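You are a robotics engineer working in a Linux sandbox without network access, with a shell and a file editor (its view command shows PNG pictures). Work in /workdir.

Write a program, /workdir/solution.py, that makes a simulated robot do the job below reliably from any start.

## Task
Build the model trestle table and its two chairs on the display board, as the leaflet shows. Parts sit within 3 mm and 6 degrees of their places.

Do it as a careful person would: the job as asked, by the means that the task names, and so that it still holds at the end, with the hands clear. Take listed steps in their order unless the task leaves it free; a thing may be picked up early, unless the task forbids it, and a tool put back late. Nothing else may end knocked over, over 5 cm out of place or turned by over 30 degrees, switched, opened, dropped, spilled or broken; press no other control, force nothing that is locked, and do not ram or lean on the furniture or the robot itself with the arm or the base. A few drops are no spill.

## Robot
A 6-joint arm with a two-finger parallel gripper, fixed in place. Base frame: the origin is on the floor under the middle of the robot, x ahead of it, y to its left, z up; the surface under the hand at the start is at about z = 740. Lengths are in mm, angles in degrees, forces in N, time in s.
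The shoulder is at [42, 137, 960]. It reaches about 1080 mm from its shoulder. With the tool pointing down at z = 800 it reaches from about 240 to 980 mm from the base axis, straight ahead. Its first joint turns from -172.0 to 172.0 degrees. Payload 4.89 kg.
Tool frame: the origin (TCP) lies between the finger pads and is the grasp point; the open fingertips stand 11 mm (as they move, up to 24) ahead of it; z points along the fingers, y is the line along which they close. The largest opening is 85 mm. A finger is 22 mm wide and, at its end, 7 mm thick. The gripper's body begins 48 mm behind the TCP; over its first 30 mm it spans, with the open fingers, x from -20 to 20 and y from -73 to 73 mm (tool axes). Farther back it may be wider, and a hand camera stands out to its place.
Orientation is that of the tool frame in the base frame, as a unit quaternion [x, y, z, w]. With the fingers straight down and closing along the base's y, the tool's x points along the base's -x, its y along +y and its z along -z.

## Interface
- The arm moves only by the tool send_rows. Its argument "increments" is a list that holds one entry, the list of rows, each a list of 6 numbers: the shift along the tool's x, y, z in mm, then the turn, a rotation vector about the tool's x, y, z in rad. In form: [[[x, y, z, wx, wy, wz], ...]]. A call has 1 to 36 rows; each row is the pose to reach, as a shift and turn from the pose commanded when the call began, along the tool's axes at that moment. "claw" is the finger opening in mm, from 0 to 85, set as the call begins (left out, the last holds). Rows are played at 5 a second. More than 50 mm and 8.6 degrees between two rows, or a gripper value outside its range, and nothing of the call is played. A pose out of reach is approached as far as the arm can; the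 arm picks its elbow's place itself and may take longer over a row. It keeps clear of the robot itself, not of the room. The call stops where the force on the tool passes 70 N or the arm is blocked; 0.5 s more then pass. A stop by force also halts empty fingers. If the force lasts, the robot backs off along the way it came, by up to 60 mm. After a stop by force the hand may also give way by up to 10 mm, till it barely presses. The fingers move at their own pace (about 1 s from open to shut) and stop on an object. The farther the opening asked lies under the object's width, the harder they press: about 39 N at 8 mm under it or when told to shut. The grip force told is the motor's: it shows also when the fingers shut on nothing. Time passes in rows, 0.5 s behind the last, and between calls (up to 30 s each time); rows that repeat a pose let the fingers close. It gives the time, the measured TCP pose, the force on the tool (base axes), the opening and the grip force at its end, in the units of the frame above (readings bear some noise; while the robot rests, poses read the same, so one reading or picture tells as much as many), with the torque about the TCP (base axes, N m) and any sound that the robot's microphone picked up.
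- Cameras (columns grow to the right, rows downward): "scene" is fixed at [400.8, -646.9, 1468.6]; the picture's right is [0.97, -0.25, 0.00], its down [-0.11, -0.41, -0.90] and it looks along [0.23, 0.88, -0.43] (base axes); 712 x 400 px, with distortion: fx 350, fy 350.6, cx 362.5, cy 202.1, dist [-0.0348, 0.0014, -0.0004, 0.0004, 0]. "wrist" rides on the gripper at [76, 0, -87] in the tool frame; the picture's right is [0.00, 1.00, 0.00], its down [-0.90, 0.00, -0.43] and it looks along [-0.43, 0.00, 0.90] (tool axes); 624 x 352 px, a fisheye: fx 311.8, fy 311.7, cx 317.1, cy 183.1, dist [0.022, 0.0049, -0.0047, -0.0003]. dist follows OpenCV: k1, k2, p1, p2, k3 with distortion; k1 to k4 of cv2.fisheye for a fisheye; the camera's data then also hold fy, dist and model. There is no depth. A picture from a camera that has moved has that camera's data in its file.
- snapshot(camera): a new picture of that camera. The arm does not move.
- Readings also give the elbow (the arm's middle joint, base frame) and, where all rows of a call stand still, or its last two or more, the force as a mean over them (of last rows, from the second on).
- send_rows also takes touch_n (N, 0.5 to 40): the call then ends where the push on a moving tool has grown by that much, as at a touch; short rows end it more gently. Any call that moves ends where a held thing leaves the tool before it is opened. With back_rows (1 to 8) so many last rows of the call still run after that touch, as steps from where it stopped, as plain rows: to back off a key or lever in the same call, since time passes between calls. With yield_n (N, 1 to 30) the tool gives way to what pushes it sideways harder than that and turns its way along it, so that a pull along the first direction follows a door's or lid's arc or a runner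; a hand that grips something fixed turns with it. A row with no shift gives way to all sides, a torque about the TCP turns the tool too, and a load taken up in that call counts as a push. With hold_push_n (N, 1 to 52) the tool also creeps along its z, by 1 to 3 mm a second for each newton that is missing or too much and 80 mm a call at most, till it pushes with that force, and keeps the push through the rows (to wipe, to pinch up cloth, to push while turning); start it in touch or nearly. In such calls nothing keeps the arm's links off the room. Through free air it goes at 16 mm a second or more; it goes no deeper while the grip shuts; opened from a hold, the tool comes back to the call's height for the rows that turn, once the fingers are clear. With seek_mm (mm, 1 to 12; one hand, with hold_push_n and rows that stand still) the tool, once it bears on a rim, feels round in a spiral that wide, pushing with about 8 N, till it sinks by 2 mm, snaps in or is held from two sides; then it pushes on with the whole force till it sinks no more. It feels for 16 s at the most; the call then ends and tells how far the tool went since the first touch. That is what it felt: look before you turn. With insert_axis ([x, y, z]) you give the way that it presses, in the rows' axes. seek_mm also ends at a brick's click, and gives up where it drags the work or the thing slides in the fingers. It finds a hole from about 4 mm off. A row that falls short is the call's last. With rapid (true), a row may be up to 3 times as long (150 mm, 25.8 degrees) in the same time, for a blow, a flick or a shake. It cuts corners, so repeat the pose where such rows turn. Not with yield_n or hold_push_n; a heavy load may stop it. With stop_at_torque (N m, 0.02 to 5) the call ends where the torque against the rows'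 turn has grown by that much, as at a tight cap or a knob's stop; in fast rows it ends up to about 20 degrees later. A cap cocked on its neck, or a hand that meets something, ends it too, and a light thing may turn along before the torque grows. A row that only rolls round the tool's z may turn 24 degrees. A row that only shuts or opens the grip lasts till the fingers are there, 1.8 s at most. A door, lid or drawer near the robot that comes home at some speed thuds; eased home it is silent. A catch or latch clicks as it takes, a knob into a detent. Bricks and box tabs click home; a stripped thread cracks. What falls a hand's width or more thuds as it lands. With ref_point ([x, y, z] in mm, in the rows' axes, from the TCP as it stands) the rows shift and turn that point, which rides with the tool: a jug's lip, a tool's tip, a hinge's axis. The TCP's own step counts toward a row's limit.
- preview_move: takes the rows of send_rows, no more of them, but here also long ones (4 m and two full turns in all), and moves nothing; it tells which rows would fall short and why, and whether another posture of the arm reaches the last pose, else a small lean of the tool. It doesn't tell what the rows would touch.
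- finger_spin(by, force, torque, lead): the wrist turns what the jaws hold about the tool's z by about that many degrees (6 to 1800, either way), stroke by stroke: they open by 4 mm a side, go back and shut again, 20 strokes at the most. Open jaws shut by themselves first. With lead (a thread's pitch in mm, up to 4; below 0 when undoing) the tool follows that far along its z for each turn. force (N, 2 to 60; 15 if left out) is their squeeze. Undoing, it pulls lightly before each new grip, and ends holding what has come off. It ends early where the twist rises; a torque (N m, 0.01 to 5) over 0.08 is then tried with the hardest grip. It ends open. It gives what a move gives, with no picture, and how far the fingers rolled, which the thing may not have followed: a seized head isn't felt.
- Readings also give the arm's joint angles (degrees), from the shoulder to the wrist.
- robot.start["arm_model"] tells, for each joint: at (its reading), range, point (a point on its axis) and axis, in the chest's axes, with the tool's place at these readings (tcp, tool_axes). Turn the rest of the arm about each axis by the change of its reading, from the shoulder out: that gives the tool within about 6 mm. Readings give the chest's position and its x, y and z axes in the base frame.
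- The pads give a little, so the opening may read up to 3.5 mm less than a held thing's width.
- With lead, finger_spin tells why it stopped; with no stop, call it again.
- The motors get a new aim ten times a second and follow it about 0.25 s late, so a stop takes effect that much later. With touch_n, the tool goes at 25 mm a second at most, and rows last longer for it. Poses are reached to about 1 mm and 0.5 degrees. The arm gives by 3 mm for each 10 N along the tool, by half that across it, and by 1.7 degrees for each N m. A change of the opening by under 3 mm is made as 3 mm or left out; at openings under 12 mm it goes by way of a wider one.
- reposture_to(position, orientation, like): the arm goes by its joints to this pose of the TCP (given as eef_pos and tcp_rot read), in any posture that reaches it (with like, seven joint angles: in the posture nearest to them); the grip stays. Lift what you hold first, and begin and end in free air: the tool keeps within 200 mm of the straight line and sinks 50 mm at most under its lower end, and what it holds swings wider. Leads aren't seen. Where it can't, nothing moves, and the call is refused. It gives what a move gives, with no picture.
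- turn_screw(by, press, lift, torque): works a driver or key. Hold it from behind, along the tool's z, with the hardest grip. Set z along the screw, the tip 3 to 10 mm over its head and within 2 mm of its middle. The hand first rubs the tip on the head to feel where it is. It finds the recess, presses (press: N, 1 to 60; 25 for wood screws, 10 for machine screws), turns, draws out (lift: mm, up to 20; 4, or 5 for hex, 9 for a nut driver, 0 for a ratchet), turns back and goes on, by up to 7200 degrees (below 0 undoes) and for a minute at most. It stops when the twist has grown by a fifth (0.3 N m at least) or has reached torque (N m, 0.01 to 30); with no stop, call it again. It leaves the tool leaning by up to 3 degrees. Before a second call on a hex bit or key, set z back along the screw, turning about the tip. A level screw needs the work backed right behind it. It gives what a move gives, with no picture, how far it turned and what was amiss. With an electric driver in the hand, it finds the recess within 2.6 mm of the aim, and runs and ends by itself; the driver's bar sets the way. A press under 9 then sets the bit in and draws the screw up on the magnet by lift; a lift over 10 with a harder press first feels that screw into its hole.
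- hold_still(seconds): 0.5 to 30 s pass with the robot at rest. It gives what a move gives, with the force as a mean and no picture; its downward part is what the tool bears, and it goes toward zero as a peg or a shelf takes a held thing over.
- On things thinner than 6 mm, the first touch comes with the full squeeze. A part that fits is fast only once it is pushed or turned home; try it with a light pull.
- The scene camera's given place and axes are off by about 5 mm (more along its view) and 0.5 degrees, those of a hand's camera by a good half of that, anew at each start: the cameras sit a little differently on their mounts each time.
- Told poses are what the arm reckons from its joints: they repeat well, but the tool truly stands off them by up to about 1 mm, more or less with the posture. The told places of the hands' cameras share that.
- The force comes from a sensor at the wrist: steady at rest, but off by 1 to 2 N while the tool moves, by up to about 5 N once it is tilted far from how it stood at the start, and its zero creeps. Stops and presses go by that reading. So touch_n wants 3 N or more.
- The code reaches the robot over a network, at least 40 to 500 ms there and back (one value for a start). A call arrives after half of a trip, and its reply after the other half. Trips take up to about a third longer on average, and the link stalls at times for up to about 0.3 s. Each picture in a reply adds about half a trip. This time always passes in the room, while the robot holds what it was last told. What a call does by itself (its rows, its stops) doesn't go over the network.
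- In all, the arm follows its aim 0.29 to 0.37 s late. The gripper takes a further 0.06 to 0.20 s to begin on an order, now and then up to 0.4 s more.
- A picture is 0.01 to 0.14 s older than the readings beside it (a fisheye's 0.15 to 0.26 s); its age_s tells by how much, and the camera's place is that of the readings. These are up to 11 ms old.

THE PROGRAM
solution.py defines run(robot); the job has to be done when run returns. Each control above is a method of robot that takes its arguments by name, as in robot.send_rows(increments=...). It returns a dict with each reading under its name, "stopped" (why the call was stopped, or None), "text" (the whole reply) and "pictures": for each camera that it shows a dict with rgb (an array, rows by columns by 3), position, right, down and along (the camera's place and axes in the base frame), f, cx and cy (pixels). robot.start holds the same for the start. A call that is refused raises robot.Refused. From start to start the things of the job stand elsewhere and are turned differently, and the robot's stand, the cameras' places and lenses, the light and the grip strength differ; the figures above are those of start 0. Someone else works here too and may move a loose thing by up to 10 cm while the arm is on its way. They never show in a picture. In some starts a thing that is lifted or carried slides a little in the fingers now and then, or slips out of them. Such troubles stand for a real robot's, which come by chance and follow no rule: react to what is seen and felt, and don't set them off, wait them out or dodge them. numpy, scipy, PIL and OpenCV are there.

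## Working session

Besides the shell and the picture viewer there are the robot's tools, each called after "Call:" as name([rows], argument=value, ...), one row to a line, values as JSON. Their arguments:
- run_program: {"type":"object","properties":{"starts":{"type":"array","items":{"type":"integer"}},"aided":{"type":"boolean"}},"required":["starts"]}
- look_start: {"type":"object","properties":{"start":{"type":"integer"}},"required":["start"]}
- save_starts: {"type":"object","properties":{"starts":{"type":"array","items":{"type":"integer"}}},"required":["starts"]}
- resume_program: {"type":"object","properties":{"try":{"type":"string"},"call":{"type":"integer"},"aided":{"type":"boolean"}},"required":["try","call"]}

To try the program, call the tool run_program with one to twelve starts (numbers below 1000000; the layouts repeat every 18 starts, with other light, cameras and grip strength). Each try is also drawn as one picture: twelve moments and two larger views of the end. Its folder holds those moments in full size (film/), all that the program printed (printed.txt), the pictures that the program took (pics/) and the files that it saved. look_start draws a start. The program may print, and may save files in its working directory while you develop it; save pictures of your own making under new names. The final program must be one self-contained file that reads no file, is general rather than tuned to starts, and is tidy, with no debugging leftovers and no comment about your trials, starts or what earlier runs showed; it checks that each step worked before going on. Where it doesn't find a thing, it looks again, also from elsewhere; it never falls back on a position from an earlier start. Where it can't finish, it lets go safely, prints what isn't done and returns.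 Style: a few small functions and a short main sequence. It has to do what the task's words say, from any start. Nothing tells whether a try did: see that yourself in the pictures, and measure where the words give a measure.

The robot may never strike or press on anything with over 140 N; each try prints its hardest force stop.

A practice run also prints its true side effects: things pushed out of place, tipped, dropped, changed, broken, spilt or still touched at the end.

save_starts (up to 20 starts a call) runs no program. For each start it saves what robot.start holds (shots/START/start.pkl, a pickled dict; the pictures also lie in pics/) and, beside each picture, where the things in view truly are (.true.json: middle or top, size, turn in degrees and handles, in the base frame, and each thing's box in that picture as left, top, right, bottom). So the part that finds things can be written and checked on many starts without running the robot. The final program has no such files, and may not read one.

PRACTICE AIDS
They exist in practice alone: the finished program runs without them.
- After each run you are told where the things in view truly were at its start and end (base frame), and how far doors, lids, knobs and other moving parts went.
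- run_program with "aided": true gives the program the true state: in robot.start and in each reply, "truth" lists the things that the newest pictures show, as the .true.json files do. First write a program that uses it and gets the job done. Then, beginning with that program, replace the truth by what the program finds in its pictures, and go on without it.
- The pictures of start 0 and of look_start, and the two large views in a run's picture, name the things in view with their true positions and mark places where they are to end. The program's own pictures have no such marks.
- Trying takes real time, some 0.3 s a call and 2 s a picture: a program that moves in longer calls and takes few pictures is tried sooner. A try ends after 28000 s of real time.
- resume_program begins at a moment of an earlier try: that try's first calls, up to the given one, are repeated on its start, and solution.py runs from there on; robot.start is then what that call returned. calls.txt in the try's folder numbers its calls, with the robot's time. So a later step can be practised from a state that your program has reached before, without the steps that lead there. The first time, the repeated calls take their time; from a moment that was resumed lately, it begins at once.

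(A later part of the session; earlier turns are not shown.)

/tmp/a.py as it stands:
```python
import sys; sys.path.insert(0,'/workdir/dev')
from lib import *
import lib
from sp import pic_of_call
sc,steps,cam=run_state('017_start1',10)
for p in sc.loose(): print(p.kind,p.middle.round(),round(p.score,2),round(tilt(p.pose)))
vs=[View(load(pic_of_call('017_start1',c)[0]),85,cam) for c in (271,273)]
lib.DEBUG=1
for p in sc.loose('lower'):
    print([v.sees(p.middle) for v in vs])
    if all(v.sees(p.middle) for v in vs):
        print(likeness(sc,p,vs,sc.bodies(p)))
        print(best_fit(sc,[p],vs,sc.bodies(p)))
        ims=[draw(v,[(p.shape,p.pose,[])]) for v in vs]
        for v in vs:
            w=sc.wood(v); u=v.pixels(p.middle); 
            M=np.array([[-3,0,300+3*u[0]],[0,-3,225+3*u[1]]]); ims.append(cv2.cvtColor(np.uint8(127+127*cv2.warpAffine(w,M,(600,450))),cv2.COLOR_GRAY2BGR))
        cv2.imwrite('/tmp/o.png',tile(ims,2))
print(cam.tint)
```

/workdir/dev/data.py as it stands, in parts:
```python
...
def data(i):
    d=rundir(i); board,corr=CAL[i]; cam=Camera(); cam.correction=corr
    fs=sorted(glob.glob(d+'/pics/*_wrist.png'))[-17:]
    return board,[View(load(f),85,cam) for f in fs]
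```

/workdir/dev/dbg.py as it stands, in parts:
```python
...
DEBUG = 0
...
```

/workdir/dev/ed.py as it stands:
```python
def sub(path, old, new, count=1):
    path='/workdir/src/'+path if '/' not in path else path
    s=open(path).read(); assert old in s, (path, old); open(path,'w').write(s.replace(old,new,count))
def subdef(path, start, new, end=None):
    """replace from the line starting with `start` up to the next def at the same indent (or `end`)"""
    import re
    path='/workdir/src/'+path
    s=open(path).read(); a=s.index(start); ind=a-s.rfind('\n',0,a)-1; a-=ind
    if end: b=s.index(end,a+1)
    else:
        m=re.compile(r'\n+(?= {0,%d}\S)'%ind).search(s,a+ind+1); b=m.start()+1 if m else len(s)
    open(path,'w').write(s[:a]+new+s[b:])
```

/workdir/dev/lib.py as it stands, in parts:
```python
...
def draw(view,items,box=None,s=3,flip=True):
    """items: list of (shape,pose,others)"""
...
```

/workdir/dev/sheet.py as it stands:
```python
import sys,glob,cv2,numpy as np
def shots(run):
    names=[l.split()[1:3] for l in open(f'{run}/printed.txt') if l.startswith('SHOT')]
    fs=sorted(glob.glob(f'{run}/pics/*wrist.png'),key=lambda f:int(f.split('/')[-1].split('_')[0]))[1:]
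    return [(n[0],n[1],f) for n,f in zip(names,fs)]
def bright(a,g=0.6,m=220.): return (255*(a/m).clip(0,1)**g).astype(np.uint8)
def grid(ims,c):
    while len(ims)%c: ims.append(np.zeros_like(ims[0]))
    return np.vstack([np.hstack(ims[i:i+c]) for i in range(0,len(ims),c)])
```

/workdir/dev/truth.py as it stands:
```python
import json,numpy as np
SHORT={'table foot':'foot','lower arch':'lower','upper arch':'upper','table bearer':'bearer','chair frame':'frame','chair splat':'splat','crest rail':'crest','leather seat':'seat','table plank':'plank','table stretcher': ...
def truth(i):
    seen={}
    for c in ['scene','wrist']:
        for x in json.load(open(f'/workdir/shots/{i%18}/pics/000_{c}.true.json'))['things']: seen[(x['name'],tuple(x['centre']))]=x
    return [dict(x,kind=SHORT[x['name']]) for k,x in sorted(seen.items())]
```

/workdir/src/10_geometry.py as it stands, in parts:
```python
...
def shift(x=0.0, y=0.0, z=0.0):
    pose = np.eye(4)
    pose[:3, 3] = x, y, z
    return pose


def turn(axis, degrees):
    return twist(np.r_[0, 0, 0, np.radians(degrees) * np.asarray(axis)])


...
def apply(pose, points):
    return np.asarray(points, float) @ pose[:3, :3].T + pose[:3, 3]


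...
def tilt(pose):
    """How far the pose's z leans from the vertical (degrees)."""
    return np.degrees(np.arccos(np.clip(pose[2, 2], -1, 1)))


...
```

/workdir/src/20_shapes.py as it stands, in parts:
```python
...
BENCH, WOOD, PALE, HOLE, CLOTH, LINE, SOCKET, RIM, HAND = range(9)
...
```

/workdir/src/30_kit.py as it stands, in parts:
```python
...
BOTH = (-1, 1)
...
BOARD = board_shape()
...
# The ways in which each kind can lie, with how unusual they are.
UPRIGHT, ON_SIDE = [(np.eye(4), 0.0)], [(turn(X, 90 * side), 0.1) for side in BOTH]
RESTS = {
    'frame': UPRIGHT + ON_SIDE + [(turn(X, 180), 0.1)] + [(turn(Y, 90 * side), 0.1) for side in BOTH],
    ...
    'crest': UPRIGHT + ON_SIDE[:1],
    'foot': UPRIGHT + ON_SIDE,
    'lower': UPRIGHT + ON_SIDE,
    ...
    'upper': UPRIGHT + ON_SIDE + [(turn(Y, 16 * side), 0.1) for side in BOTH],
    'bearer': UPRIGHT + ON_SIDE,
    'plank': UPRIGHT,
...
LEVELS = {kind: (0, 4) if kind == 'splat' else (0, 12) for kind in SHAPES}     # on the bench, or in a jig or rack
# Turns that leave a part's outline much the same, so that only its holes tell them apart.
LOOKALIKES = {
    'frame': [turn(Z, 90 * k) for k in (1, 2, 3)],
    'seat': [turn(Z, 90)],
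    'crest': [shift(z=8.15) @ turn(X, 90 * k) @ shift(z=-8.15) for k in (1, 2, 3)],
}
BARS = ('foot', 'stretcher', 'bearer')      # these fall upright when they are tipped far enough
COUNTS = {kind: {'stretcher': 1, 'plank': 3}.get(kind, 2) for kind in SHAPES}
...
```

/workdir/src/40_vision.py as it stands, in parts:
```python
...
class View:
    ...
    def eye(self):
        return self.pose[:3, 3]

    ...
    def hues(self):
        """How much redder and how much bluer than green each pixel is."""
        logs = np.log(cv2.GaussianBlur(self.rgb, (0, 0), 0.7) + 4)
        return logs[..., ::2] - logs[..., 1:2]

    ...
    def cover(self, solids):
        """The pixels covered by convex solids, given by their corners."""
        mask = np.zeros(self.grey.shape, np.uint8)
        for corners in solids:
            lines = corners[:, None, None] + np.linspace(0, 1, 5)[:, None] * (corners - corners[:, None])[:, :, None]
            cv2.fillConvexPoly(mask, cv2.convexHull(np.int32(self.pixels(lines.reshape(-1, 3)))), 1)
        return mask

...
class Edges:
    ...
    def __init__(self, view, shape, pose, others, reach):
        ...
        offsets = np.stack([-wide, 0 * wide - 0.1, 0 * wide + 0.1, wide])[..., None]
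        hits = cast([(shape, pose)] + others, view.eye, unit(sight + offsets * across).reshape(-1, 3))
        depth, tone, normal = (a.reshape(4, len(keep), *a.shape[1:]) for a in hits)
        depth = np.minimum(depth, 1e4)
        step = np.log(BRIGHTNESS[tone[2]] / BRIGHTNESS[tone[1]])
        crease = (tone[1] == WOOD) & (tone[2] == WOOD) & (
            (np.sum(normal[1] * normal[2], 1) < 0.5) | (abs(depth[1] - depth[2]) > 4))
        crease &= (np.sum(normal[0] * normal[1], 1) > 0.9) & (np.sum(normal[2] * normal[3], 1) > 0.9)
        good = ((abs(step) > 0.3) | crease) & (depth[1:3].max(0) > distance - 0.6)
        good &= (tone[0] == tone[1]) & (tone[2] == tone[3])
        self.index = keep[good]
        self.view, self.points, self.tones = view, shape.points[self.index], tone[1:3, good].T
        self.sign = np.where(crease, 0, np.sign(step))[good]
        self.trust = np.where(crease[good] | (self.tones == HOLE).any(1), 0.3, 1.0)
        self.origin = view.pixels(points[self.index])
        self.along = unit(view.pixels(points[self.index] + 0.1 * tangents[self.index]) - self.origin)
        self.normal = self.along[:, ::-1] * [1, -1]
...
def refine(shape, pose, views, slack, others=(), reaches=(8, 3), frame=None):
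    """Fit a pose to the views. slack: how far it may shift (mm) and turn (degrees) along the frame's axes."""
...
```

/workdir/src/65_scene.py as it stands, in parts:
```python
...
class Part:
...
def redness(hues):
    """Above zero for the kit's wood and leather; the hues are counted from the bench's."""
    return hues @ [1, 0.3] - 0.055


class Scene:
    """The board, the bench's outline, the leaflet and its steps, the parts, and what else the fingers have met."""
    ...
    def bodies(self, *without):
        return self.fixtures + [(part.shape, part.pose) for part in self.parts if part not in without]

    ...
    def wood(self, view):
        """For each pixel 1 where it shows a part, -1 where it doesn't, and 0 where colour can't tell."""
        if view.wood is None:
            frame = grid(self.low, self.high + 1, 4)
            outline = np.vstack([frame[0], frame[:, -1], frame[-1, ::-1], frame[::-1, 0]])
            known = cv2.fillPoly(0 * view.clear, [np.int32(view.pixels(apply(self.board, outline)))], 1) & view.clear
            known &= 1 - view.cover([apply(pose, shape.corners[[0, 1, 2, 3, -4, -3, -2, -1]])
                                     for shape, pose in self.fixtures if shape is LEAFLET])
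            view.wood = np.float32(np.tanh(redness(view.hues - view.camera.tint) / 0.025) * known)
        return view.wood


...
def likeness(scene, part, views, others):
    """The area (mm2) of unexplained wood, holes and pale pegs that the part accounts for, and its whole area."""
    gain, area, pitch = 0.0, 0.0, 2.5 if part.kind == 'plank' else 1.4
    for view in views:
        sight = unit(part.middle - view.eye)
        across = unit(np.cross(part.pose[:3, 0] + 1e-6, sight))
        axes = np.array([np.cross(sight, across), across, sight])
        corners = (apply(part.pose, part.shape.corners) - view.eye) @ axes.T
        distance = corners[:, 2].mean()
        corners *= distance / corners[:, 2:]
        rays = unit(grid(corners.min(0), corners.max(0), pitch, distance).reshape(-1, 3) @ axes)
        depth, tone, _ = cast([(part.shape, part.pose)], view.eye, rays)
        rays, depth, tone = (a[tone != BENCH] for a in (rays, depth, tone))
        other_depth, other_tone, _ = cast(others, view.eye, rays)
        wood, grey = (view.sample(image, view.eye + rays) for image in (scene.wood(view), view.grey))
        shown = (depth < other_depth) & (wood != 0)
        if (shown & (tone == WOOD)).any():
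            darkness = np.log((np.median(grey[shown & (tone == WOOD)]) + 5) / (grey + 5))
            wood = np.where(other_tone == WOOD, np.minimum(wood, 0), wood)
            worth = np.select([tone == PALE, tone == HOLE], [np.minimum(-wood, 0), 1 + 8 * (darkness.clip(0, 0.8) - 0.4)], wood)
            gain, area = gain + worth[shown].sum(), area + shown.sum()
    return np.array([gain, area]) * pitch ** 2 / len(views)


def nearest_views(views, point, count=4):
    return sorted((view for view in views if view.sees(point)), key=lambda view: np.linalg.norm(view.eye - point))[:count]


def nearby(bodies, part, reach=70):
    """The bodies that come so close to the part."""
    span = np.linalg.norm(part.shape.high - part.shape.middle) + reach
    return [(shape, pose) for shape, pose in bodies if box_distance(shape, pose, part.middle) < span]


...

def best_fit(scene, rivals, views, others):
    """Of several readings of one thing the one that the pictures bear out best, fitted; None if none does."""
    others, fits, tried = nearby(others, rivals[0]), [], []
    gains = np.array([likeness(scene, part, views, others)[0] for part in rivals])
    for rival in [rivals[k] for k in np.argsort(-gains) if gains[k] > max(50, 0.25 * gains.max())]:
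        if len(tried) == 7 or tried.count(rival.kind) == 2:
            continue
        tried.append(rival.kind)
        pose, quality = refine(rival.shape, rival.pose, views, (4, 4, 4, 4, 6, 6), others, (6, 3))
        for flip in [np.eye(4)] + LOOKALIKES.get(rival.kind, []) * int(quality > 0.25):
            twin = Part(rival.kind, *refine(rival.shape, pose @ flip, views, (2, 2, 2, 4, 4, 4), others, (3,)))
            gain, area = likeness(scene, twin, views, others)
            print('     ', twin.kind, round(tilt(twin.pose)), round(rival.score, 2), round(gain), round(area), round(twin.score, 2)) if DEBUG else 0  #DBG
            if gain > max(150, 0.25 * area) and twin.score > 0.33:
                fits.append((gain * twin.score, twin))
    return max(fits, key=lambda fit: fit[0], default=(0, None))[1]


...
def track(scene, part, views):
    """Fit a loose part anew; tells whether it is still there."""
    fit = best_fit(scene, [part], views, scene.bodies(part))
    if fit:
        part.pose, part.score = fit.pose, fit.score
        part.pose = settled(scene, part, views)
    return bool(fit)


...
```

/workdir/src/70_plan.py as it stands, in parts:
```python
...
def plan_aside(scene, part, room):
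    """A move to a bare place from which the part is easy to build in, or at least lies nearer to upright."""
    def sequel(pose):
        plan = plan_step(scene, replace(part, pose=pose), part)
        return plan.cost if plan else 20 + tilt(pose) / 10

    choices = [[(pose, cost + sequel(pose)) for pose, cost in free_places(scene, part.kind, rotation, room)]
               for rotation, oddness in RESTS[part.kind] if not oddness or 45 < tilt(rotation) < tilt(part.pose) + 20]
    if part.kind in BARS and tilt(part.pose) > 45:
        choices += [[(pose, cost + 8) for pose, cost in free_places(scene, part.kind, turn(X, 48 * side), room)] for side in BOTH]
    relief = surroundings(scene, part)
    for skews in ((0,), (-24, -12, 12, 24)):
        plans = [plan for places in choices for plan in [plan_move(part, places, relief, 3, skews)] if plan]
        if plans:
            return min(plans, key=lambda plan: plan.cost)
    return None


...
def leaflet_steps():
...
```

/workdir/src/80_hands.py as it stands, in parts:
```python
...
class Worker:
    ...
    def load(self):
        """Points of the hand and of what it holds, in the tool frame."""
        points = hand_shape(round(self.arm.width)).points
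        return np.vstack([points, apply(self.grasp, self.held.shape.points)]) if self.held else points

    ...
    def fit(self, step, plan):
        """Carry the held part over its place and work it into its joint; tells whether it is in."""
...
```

View /tmp/o.png

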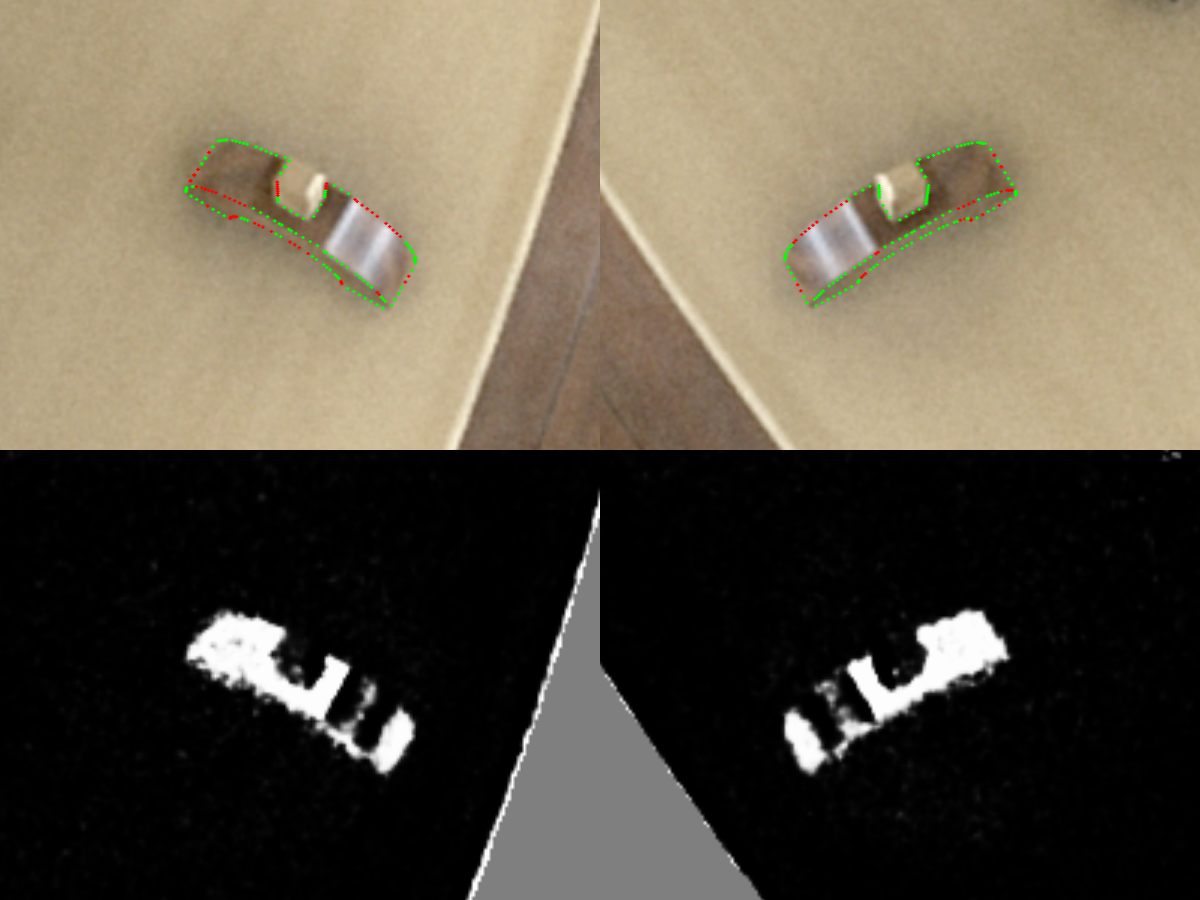

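```bash
cd /workdir && cat dev/t6.py dev/all6.sh dev/data.py; python - <<'E'
import sys; sys.path.insert(0,'dev')
from ed import *
sub('65_scene.py',"""            view.wood = np.float32(np.tanh(redness(view.hues - view.camera.tint) / 0.025) * known)""",
"""            hues = view.hues - view.camera.tint
            glare = (hues[..., 1] > 0.15) & (redness(hues) < 0.02) & (view.cover([apply(self.board, BOARD.rings[0])]) == 0)
            view.wood = np.float32(np.tanh(redness(hues) / 0.025) * known * ~glare)""")
E
python /tmp/a.py | tail -5
```

```text
import lib
from data import *
from truth import truth
lib.DEBUG=int(os.environ.get('DEBUG',0))
res={}
for i in map(int,sys.argv[1:]):
    board,views=data(i); views=views[7:]; t=time.time()
    sc=Scene(board,views,leaflet_steps()); t1=time.time()-t
    parts=detect(sc,views,sc.low,sc.high,list(SHAPES),sc.fixtures); sc.parts=parts
    print(i,sc.low,len(parts),'t',round(time.time()-t,1), 'minq',round(min(p.score for p in parts),2))
    left=list(parts)
    for x in truth(i):
        p=min(left,key=lambda p:np.linalg.norm(p.middle-x['centre'])); d=np.linalg.norm(p.middle-x['centre'])
        ax=p.pose[:3,1] if x['kind'] in('foot','lower','upper','bearer') else p.pose[:3,0]
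        per=360 if x['kind']=='frame' else 180
        dy=(heading(ax)-x['yaw']+per/2)%per-per/2
        if d<15: left.remove(p)
        if d>4 or p.kind!=x['kind'] or (abs(dy)>5 and x['tilt']<45) or abs(tilt(p.pose)-x['tilt'])>10: print('   ',x['kind'],x['centre'],x['tilt'],'->',p.kind,round(d),'dyaw',round(dy),'tilt',round(tilt(p.pose)),round(p.score,2))
    if sorted(p.kind for p in left)!=['plank']*3+['stretcher']: print('    extra',[(p.kind,apply(inv(board),p.middle).round(),round(p.score,2)) for p in left if p.kind not in('plank','stretcher')],len(left))
    pickle.dump([(p.kind,p.pose,p.score) for p in parts],open(f'/tmp/parts{i}.pkl','wb'))
cd /workdir/dev; export OMP_NUM_THREADS=1 OPENBLAS_NUM_THREADS=1; (python t6.py 0 1 2 3 4 5 6 7 8 > /tmp/a.txt & python t6.py 9 10 11 12 13 14 15 16 17 > /tmp/b.txt; wait); cat /tmp/a.txt /tmp/b.txt | sed 's/np.float64//g; s/array//g; s/\.0,/,/g' | cut -c1-200 | head -70
from lib import *
def rundir(i): return '/workdir/runs/008_start5' if i==5 else glob.glob(f'/workdir/runs/0[01][09]_start{i}')[0]
CAL=pickle.load(open('/workdir/dev/cal18.pkl','rb'))
def data(i):
    d=rundir(i); board,corr=CAL[i]; cam=Camera(); cam.correction=corr
    fs=sorted(glob.glob(d+'/pics/*_wrist.png'))[-17:]
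    return board,[View(load(f),85,cam) for f in fs]
       [  0.6 ,   0.8 ,   0.01, 332.12],
       [ -0.  ,  -0.01,   1.  , 740.53],
       [  0.  ,   0.  ,   0.  ,   1.  ]]), score=np.float64(0.5780585063170415), built=False)
[np.True_, np.False_]
[ 0.18 -0.36]
```

```bash
cd /workdir && time bash dev/all6.sh 2>&1 | cut -c1-200 | tail -40
```

```text
0 [-580.  -267.5] 20 t 13.7 minq 0.46
1 [-580.  -267.5] 20 t 13.1 minq 0.47
2 [-577.5 -267.5] 20 t 14.3 minq 0.53
3 [-580.  -267.5] 20 t 13.4 minq 0.44
4 [-582.5 -267.5] 20 t 13.9 minq 0.58
5 [-580.  -267.5] 20 t 14.0 minq 0.49
    bearer [241, 535, 748.0] 90 -> bearer 9 dyaw -18 tilt 89 0.65
6 [-577.5 -267.5] 20 t 12.9 minq 0.49
7 [-577.5 -267.5] 20 t 12.3 minq 0.41
8 [-577.5 -267.5] 20 t 13.4 minq 0.37
    crest [603, 231, 748.0] 0 -> seat 89 dyaw -4 tilt 1 0.81
    foot [473, 312, 750.0] 0 -> stretcher 48 dyaw 0 tilt 3 0.42
    extra [] 6
9 [-580.  -267.5] 20 t 13.5 minq 0.39
10 [-587.5 -267.5] 20 t 13.5 minq 0.45
11 [-580.  -267.5] 20 t 13.1 minq 0.49
12 [-580.  -267.5] 20 t 13.6 minq 0.35
    bearer [401, 354, 760.0] 0 -> foot 6 dyaw 32 tilt 95 0.43
13 [-577.5 -267.5] 20 t 13.9 minq 0.49
14 [-592.5 -267.5] 20 t 12.9 minq 0.5
15 [-580.  -267.5] 20 t 12.5 minq 0.45
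16 [-577.5 -267.5] 20 t 11.4 minq 0.45
    bearer [400, 222, 748.0] 0 -> foot 9 dyaw -25 tilt 100 0.45
17 [-580.  -267.5] 20 t 13.0 minq 0.51
real	2m2.564s
user	3m59.563s
sys	0m0.619s
```

```bash
cd /workdir && sed -i 's/parts=detect(sc,views,sc.low,sc.high,list(SHAPES),sc.fixtures); sc.parts=parts/complete(sc,views,sc.low,sc.high); parts=sc.parts/' dev/t6.py && cd dev && export OMP_NUM_THREADS=1 OPENBLAS_NUM_THREADS=1 && (python t6.py 8 16 > /tmp/a.txt & python t6.py 12 5 > /tmp/b.txt; wait); cat /tmp/a.txt /tmp/b.txt | cut -c1-200; DEBUG=1 python t6.py 12 | cut -c1-100 | grep -B8 -A1 -E "foot.*\[ ?(39|40)" | head -40
```

```text
8 [-577.5 -267.5] 20 t 17.3 minq 0.52
16 [-577.5 -267.5] 20 t 14.5 minq 0.41
    bearer [400.0, 222.0, 748.0] 0 -> bearer 3 dyaw -31 tilt 95 0.41
12 [-580.  -267.5] 20 t 14.5 minq 0.35
    bearer [401.0, 354.0, 760.0] 0 -> bearer 4 dyaw -8 tilt 70 0.42
5 [-580.  -267.5] 20 t 13.7 minq 0.49
    bearer [241.0, 535.0, 748.0] 90 -> bearer 9 dyaw -18 tilt 89 0.65
      crest 95 1.67 742 958 0.32
      crest 167 1.67 520 790 0.33
      crest 85 1.67 779 963 0.32
      crest 14 1.8 702 836 0.49
      crest 91 1.8 712 931 0.47
      crest 166 1.8 508 806 0.47
      crest 90 1.8 736 930 0.48
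      stretcher 4 1.35 451 3414 0.23
  -> ('foot', array([402., 360., 759.]))
      foot 1 1.85 1604 1833 0.76
```

```bash
cd /workdir && cat > /tmp/b.py <<'E'
import sys; sys.path.insert(0,'/workdir/dev')
from data import *
import lib
ims=[]
for i,c in ((12,[401,354,760]),(16,[400,222,748]),(5,[241,535,748])):
    board,views=data(i); views=views[7:]
    sc=Scene(board,views,leaflet_steps())
    parts=[Part(*p) for p in pickle.load(open(f'/tmp/parts{i}.pkl','rb'))]
    p=min(parts,key=lambda p:np.linalg.norm(p.middle-c))
    for v in nearest_views(views,p.middle,3): ims.append(draw(v,[(p.shape,p.pose,[])],(200,130)))
cv2.imwrite('/tmp/o.png',tile(ims,3))
E
python /tmp/b.py
```

```text
(no output)
```

View /tmp/o.png

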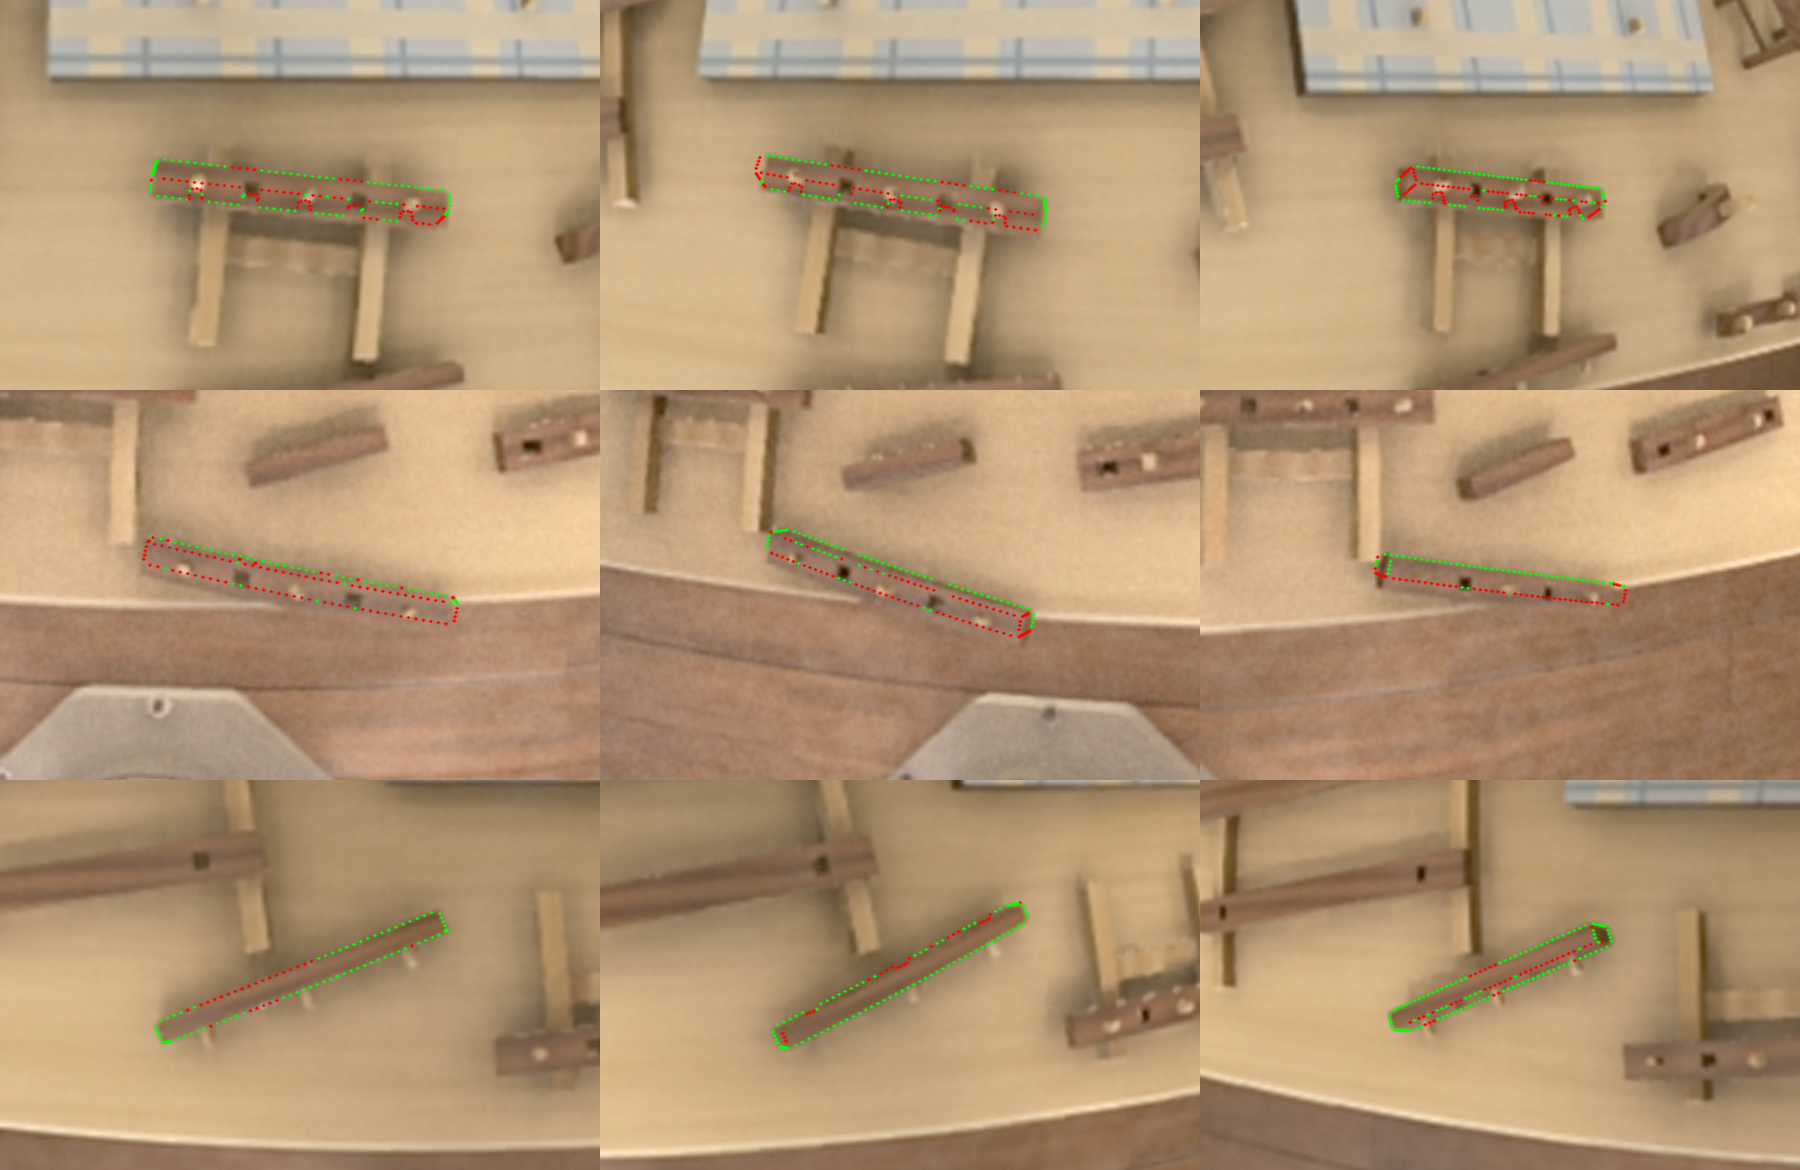

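```bash
cd /workdir && python - <<'E'
import sys; sys.path.insert(0,'dev')
from ed import *
sub('40_vision.py',"""        good = ((abs(step) > 0.3) | crease) & (depth[1:3].max(0) > distance - 0.6)""",
"""        crease |= (tone[1:3].min(0) == BENCH) & (tone[1:3].max(0) == PALE)
        good = ((abs(step) > 0.3) | crease) & (depth[1:3].max(0) > distance - 0.6)""")
sub('30_kit.py',"""LOOKALIKES = {
    'frame': [turn(Z, 90 * k) for k in (1, 2, 3)],
    'seat': [turn(Z, 90)],
    'crest': [shift(z=8.15) @ turn(X, 90 * k) @ shift(z=-8.15) for k in (1, 2, 3)],
}
""","""LOOKALIKES = {kind: [shift(z=z) @ turn(X, 90 * k) @ shift(z=-z) for k in (1, 2, 3)]
              for kind, z in (('crest', 8.15), ('foot', 6), ('bearer', 4.45))}
LOOKALIKES.update(frame=[turn(Z, 90 * k) for k in (1, 2, 3)], seat=[turn(Z, 90)])
""")
sub('30_kit.py',"so that only its holes tell them apart","so that only its holes and pegs tell them apart")
sub('65_scene.py',"refine(rival.shape, pose @ flip, views, (2, 2, 2, 4, 4, 4), others, (3,)))","refine(rival.shape, pose @ flip, views, (2, 2, 2, 4, 4, 4), others, (4, 3)))")
E
cd dev; export OMP_NUM_THREADS=1 OPENBLAS_NUM_THREADS=1;  (python t6.py 8 16 > /tmp/a.txt & python t6.py 12 5 > /tmp/b.txt; wait); cat /tmp/a.txt /tmp/b.txt | cut -c1-200; python /tmp/b.py;  DEBUG=1 python t6.py 5 | cut -c1-100 | grep -B12  -E "bearer.*\[ ?(24|23)" | head -40
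```

```text
8 [-577.5 -267.5] 20 t 23.5 minq 0.54
    bearer [251.0, 524.0, 748.0] 0 -> bearer 9 dyaw 0 tilt 180 0.74
    bearer [397.0, 445.0, 760.0] 0 -> bearer 9 dyaw 0 tilt 179 0.65
    foot [473.0, 312.0, 750.0] 0 -> foot 11 dyaw -1 tilt 178 0.75
16 [-577.5 -267.5] 20 t 18.8 minq 0.45
    bearer [400.0, 222.0, 748.0] 0 -> bearer 7 dyaw 0 tilt 176 0.57
12 [-580.  -267.5] 20 t 18.3 minq 0.35
5 [-580.  -267.5] 20 t 20.1 minq 0.49
    bearer [325.0, 419.0, 760.0] 0 -> bearer 9 dyaw 0 tilt 179 0.59
      foot 176 1.61 369 1878 0.27
      foot 84 1.61 875 1600 0.42
      foot 3 1.61 118 1812 0.21
      crest 5 1.78 549 717 0.59
      crest 93 1.78 359 920 0.33
      crest 175 1.78 358 692 0.56
      crest 86 1.78 341 912 0.32
      crest 3 1.71 592 725 0.46
      crest 92 1.71 385 961 0.29
      crest 176 1.71 393 691 0.43
      crest 88 1.71 354 961 0.32
      lower 7 1.42 353 903 0.26
  -> ('bearer', array([242., 535., 747.]))
```

View /tmp/o.png

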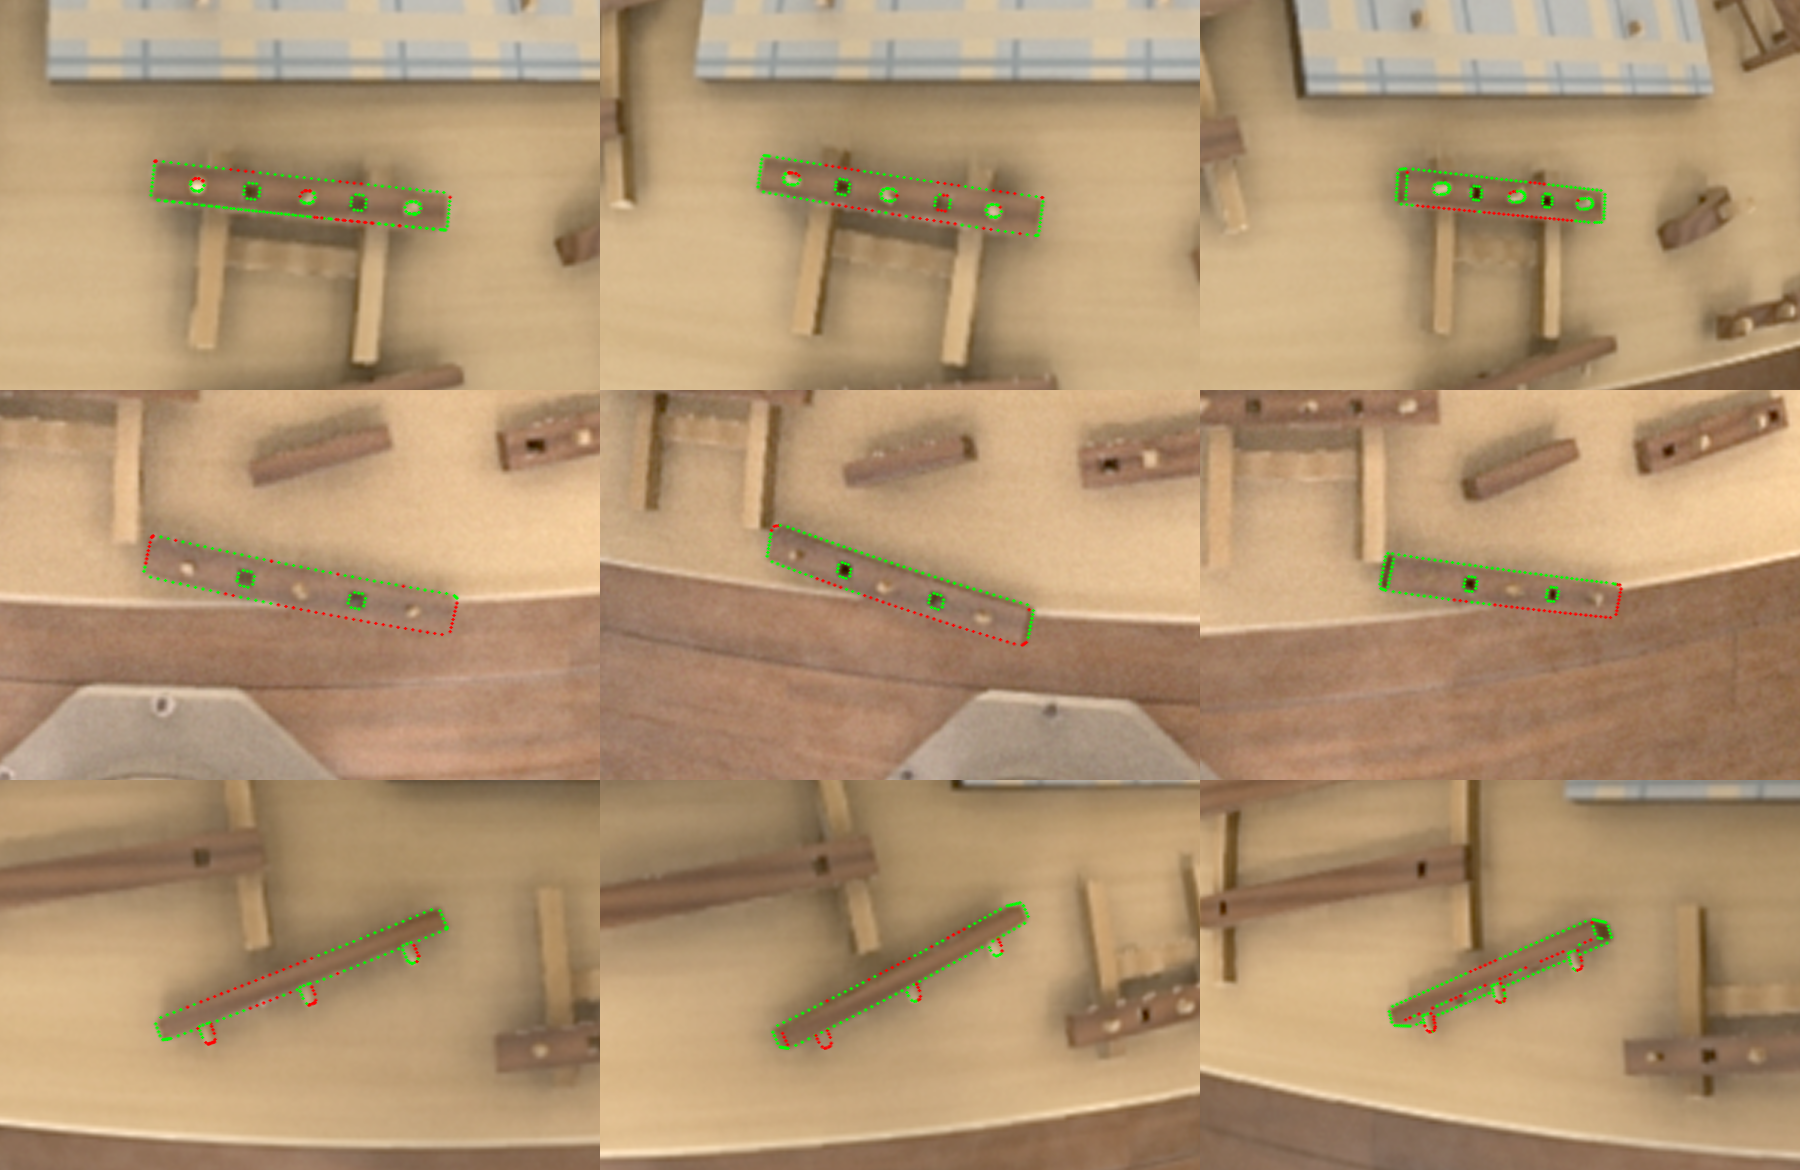

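```bash
cd /workdir && python - <<'E'
import sys; sys.path.insert(0,'dev')
from ed import *
sub('65_scene.py',"""            worth = np.select([tone == PALE, tone == HOLE], [np.minimum(-wood, 0), 1 + 8 * (darkness.clip(0, 0.8) - 0.4)], wood)""",
"""            peg, hole = np.maximum(wood, 0) * (-12 * darkness.clip(-0.4, 0) - 1), 8 * darkness.clip(0, 0.8) - 2.2
            worth = np.select([tone == PALE, tone == HOLE], [peg, hole], wood)""")
E
cd dev; export OMP_NUM_THREADS=1 OPENBLAS_NUM_THREADS=1;  (DEBUG=1 python t6.py 8 16 > /tmp/a.txt & DEBUG=1 python t6.py 12 5 > /tmp/b.txt; wait); cat /tmp/a.txt /tmp/b.txt | grep -E "^[0-9]|dyaw|extra"; cat /tmp/a.txt /tmp/b.txt | python -c "
import sys
blk=[]
for l in sys.stdin:
    if l.startswith('  ->'):
        k=l.split(\"'\")[1] if \"'\" in l else ''
        if k in('bearer','foot'):
            r=[b.split() for b in blk if b.split()[0] in ('bearer','foot')]
            r.sort(key=lambda b:-float(b[3])*float(b[5]))
            print(l.strip()[:50],' | '.join(f'{b[0][0]}{b[1]} {b[3]}x{b[5]}' for b in r[:5]))
        blk=[]
    elif l.startswith('      '): blk.append(l)
"
```

```text
8 [-577.5 -267.5] 20 t 26.3 minq 0.54
    bearer [251.0, 524.0, 748.0] 0 -> bearer 9 dyaw 0 tilt 180 0.74
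    bearer [397.0, 445.0, 760.0] 0 -> bearer 9 dyaw 0 tilt 179 0.65
16 [-577.5 -267.5] 20 t 19.7 minq 0.45
    bearer [400.0, 222.0, 748.0] 0 -> bearer 7 dyaw 0 tilt 176 0.57
12 [-580.  -267.5] 20 t 20.2 minq 0.35
5 [-580.  -267.5] 20 t 20.7 minq 0.49
    bearer [325.0, 419.0, 760.0] 0 -> bearer 9 dyaw 0 tilt 179 0.59
-> ('bearer', array([397., 446., 751.])) b179 1740x0.65 | b179 1737x0.65 | b2 1648x0.67 | b2 1648x0.67 | f92 1206x0.4
-> ('foot', array([689., 173., 748.])) f3 1626x0.81 | f3 1624x0.81 | f177 1617x0.77 | f176 1612x0.77 | f106 1301x0.58
-> ('bearer', array([251., 525., 739.])) b180 1701x0.74 | b171 1667x0.7 | b0 1605x0.72 | b6 1608x0.7 | b112 1401x0.61
-> ('foot', array([473., 313., 749.])) f4 1710x0.76 | f3 1707x0.76 | f178 1725x0.75 | f176 1711x0.74 | f112 1388x0.59
-> ('foot', array([542., 168., 750.])) f1 1655x0.76 | f2 1648x0.76 | f178 1672x0.74 | f179 1670x0.73 | b176 1009x0.52
-> ('bearer', array([386., 358., 761.])) b6 1509x0.68 | b6 1507x0.68 | b175 1551x0.65 | b175 1552x0.64 | f178 1206x0.51
-> ('foot', array([695.,  21., 749.])) f2 1828x0.8 | f1 1815x0.79 | f178 1809x0.75 | f179 1793x0.75 | f98 1430x0.55
-> ('bearer', array([399., 223., 741.])) b176 1194x0.57 | b3 1108x0.56 | f101 948x0.44 | f98 883x0.43 | f174 815x0.44
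-> ('bearer', array([343., 284., 749.])) b89 944x0.53 | b91 949x0.49 | b88 869x0.36 | b92 858x0.35 | f94 848x0.34
-> ('bearer', array([402., 352., 762.])) b6 1580x0.62 | b175 1675x0.58 | b7 1580x0.61 | b175 1672x0.57 | f176 1187x0.47
-> ('foot', array([564.,  86., 751.])) f1 1629x0.76 | f1 1625x0.76 | f179 1626x0.74 | f179 1624x0.74 | f106 1336x0.58
-> ('foot', array([716.,  34., 750.])) f2 1712x0.81 | f1 1711x0.81 | f179 1731x0.76 | f179 1728x0.76 | f94 1335x0.54
-> ('bearer', array([326., 419., 751.])) b179 1646x0.59 | b180 1644x0.59 | b3 1569x0.61 | b2 1559x0.6 | b106 1242x0.42
-> ('foot', array([534., 306., 749.])) f1 1715x0.76 | f1 1724x0.75 | f180 1729x0.72 | f179 1740x0.7 | f97 1172x0.39
-> ('bearer', array([242., 535., 747.])) b91 1096x0.64 | b91 1095x0.64 | b89 1113x0.61 | b89 1113x0.61 | f84 875x0.42
-> ('foot', array([729.,  74., 748.])) f3 1885x0.81 | f3 1890x0.79 | f176 1877x0.77 | f173 1872x0.73 | f109 1631x0.69
```

```bash
cd /workdir && python - <<'E'
import sys; sys.path.insert(0,'dev')
from ed import *
subdef('65_scene.py','def best_fit(','''def best_fit(scene, rivals, views, others, least=0.25):
    """Of several readings of one thing the one that the pictures bear out best, fitted; None if none does."""
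    others, fits, tried = nearby(others, rivals[0]), [], []
    gains = np.array([likeness(scene, part, views, others)[0] for part in rivals])
    for rival in [rivals[k] for k in np.argsort(-gains) if gains[k] > max(200 * least, 0.25 * gains.max())]:
        if len(tried) == 7 or tried.count(rival.kind) == 2:
            continue
        tried.append(rival.kind)
        pose, quality = refine(rival.shape, rival.pose, views, (4, 4, 4, 4, 6, 6), others, (6, 3))
        for flip in [np.eye(4)] + LOOKALIKES.get(rival.kind, []) * int(quality > 0.25):
            if rival.kind in BARS and tilt(pose @ flip) > 150:
                continue
            twin = Part(rival.kind, *refine(rival.shape, pose @ flip, views, (2, 2, 2, 4, 4, 4), others, (4, 3)))
            gain, area = likeness(scene, twin, views, others)
            print('     ', twin.kind, round(tilt(twin.pose)), round(rival.score, 2), round(gain), round(area), round(twin.score, 2)) if DEBUG else 0  #DBG
            if gain > least * max(600, area) and twin.score > 0.33:
                fits.append((gain * twin.score, twin))
    return max(fits, key=lambda fit: fit[0], default=(0, None))[1]
''')
sub('65_scene.py',"fit = best_fit(scene, [part], views, scene.bodies(part))","fit = best_fit(scene, [part], views, scene.bodies(part), 0.1)")
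sub('30_kit.py',"""    'foot': UPRIGHT + ON_SIDE,""","""    'foot': UPRIGHT + ON_SIDE + ON_PEGS,""")
sub('30_kit.py',"""    'bearer': UPRIGHT + ON_SIDE,""","""    'bearer': UPRIGHT + ON_SIDE + ON_PEGS,""")
sub('30_kit.py',"""UPRIGHT, ON_SIDE = [(np.eye(4), 0.0)], [(turn(X, 90 * side), 0.1) for side in BOTH]
""","""UPRIGHT = [(np.eye(4), 0.0)]
ON_SIDE, ON_PEGS = ([(turn(X, angle * side), oddness) for side in BOTH] for angle, oddness in ((90, 0.1), (129, 0.2)))
""")
sub('70_plan.py',"if not oddness or 45 < tilt(rotation) < tilt(part.pose) + 20]","if not oddness or 45 < tilt(rotation) < min(tilt(part.pose) + 20, 100)]")
E
time bash dev/all6.sh
```

```text
0 [-580.  -267.5] 20 t 19.5 minq 0.46
1 [-580.  -267.5] 20 t 19.6 minq 0.47
2 [-577.5 -267.5] 20 t 20.5 minq 0.54
3 [-580.  -267.5] 20 t 20.8 minq 0.45
4 [-582.5 -267.5] 20 t 20.4 minq 0.58
5 [-580.  -267.5] 20 t 18.9 minq 0.49
6 [-577.5 -267.5] 20 t 19.0 minq 0.49
7 [-577.5 -267.5] 20 t 19.0 minq 0.41
8 [-577.5 -267.5] 20 t 24.6 minq 0.54
9 [-580.  -267.5] 20 t 18.7 minq 0.4
10 [-587.5 -267.5] 20 t 19.9 minq 0.45
11 [-580.  -267.5] 20 t 18.7 minq 0.5
12 [-580.  -267.5] 20 t 21.1 minq 0.35
13 [-577.5 -267.5] 20 t 20.3 minq 0.49
14 [-592.5 -267.5] 20 t 18.9 minq 0.5
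15 [-580.  -267.5] 20 t 18.4 minq 0.45
16 [-577.5 -267.5] 20 t 17.9 minq 0.45
17 [-580.  -267.5] 20 t 18.8 minq 0.51
real	3m4.002s
user	5m55.893s
sys	0m0.728s
```

```bash
cd /workdir && grep -c SLID runs/017_*/printed.txt; grep -h SLID runs/017_*/printed.txt | cut -c1-120; cat > /tmp/c.py <<'E'
import sys; sys.path.insert(0,'/workdir/dev')
from lib import *
d=pickle.load(open('/workdir/runs/017_start15/notes.pkl','rb'))
n=d['notes'][1]; print(n['calls'],n['tag']); print(d['truth'][n['calls']][:2])
print([t['name'] if 'name' in t else list(t)[:1] for t in d['truth'][n['calls']]])
E
python /tmp/c.py; cat dev/truth.py
```

```text
runs/017_start1/printed.txt:1
runs/017_start15/printed.txt:1
runs/017_start2/printed.txt:0
runs/017_start4/printed.txt:0
runs/017_start5/printed.txt:0
runs/017_start6/printed.txt:2
[126] SLID [-0.26  0.   -0.49 -0.02 -0.7   0.03] 0.53
[416] SLID [-1.53  0.04  0.68 -0.01  2.47  0.04] 0.76
[303] SLID [ 0.05  0.19  2.    0.03  0.38 -0.02] 0.74
[505] SLID [-0.72  0.16  4.58 -0.05 -0.07  0.1 ] 0.76
48 held
[{'name': 'table foot', 'centre': [508.0, 157.0, 750.0], 'size': [18.0, 112.0, 20.0], 'yaw': 44.0, 'tilt': 0, 'foot_top_z': [740.0, 760.0]}, {'name': 'lower arch', 'centre': [886.0, 193.0, 766.0], 'size': [14.0, 59.0, 52.0], 'yaw': -100.0, 'tilt': 0, 'foot_top_z': [740.0, 791.0]}]
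['table foot', 'lower arch', 'upper arch', 'table bearer', 'chair frame', 'chair splat', 'crest rail', 'leather seat', 'table foot', 'lower arch', 'upper arch', 'table bearer', 'chair frame', 'chair splat', 'crest rail', 'leather seat']
import json,numpy as np
SHORT={'table foot':'foot','lower arch':'lower','upper arch':'upper','table bearer':'bearer','chair frame':'frame','chair splat':'splat','crest rail':'crest','leather seat':'seat','table plank':'plank','table stretcher':'stretcher'}
def truth(i):
    seen={}
    for c in ['scene','wrist']:
        for x in json.load(open(f'/workdir/shots/{i%18}/pics/000_{c}.true.json'))['things']: seen[(x['name'],tuple(x['centre']))]=x
    return [dict(x,kind=SHORT[x['name']]) for k,x in sorted(seen.items())]
```

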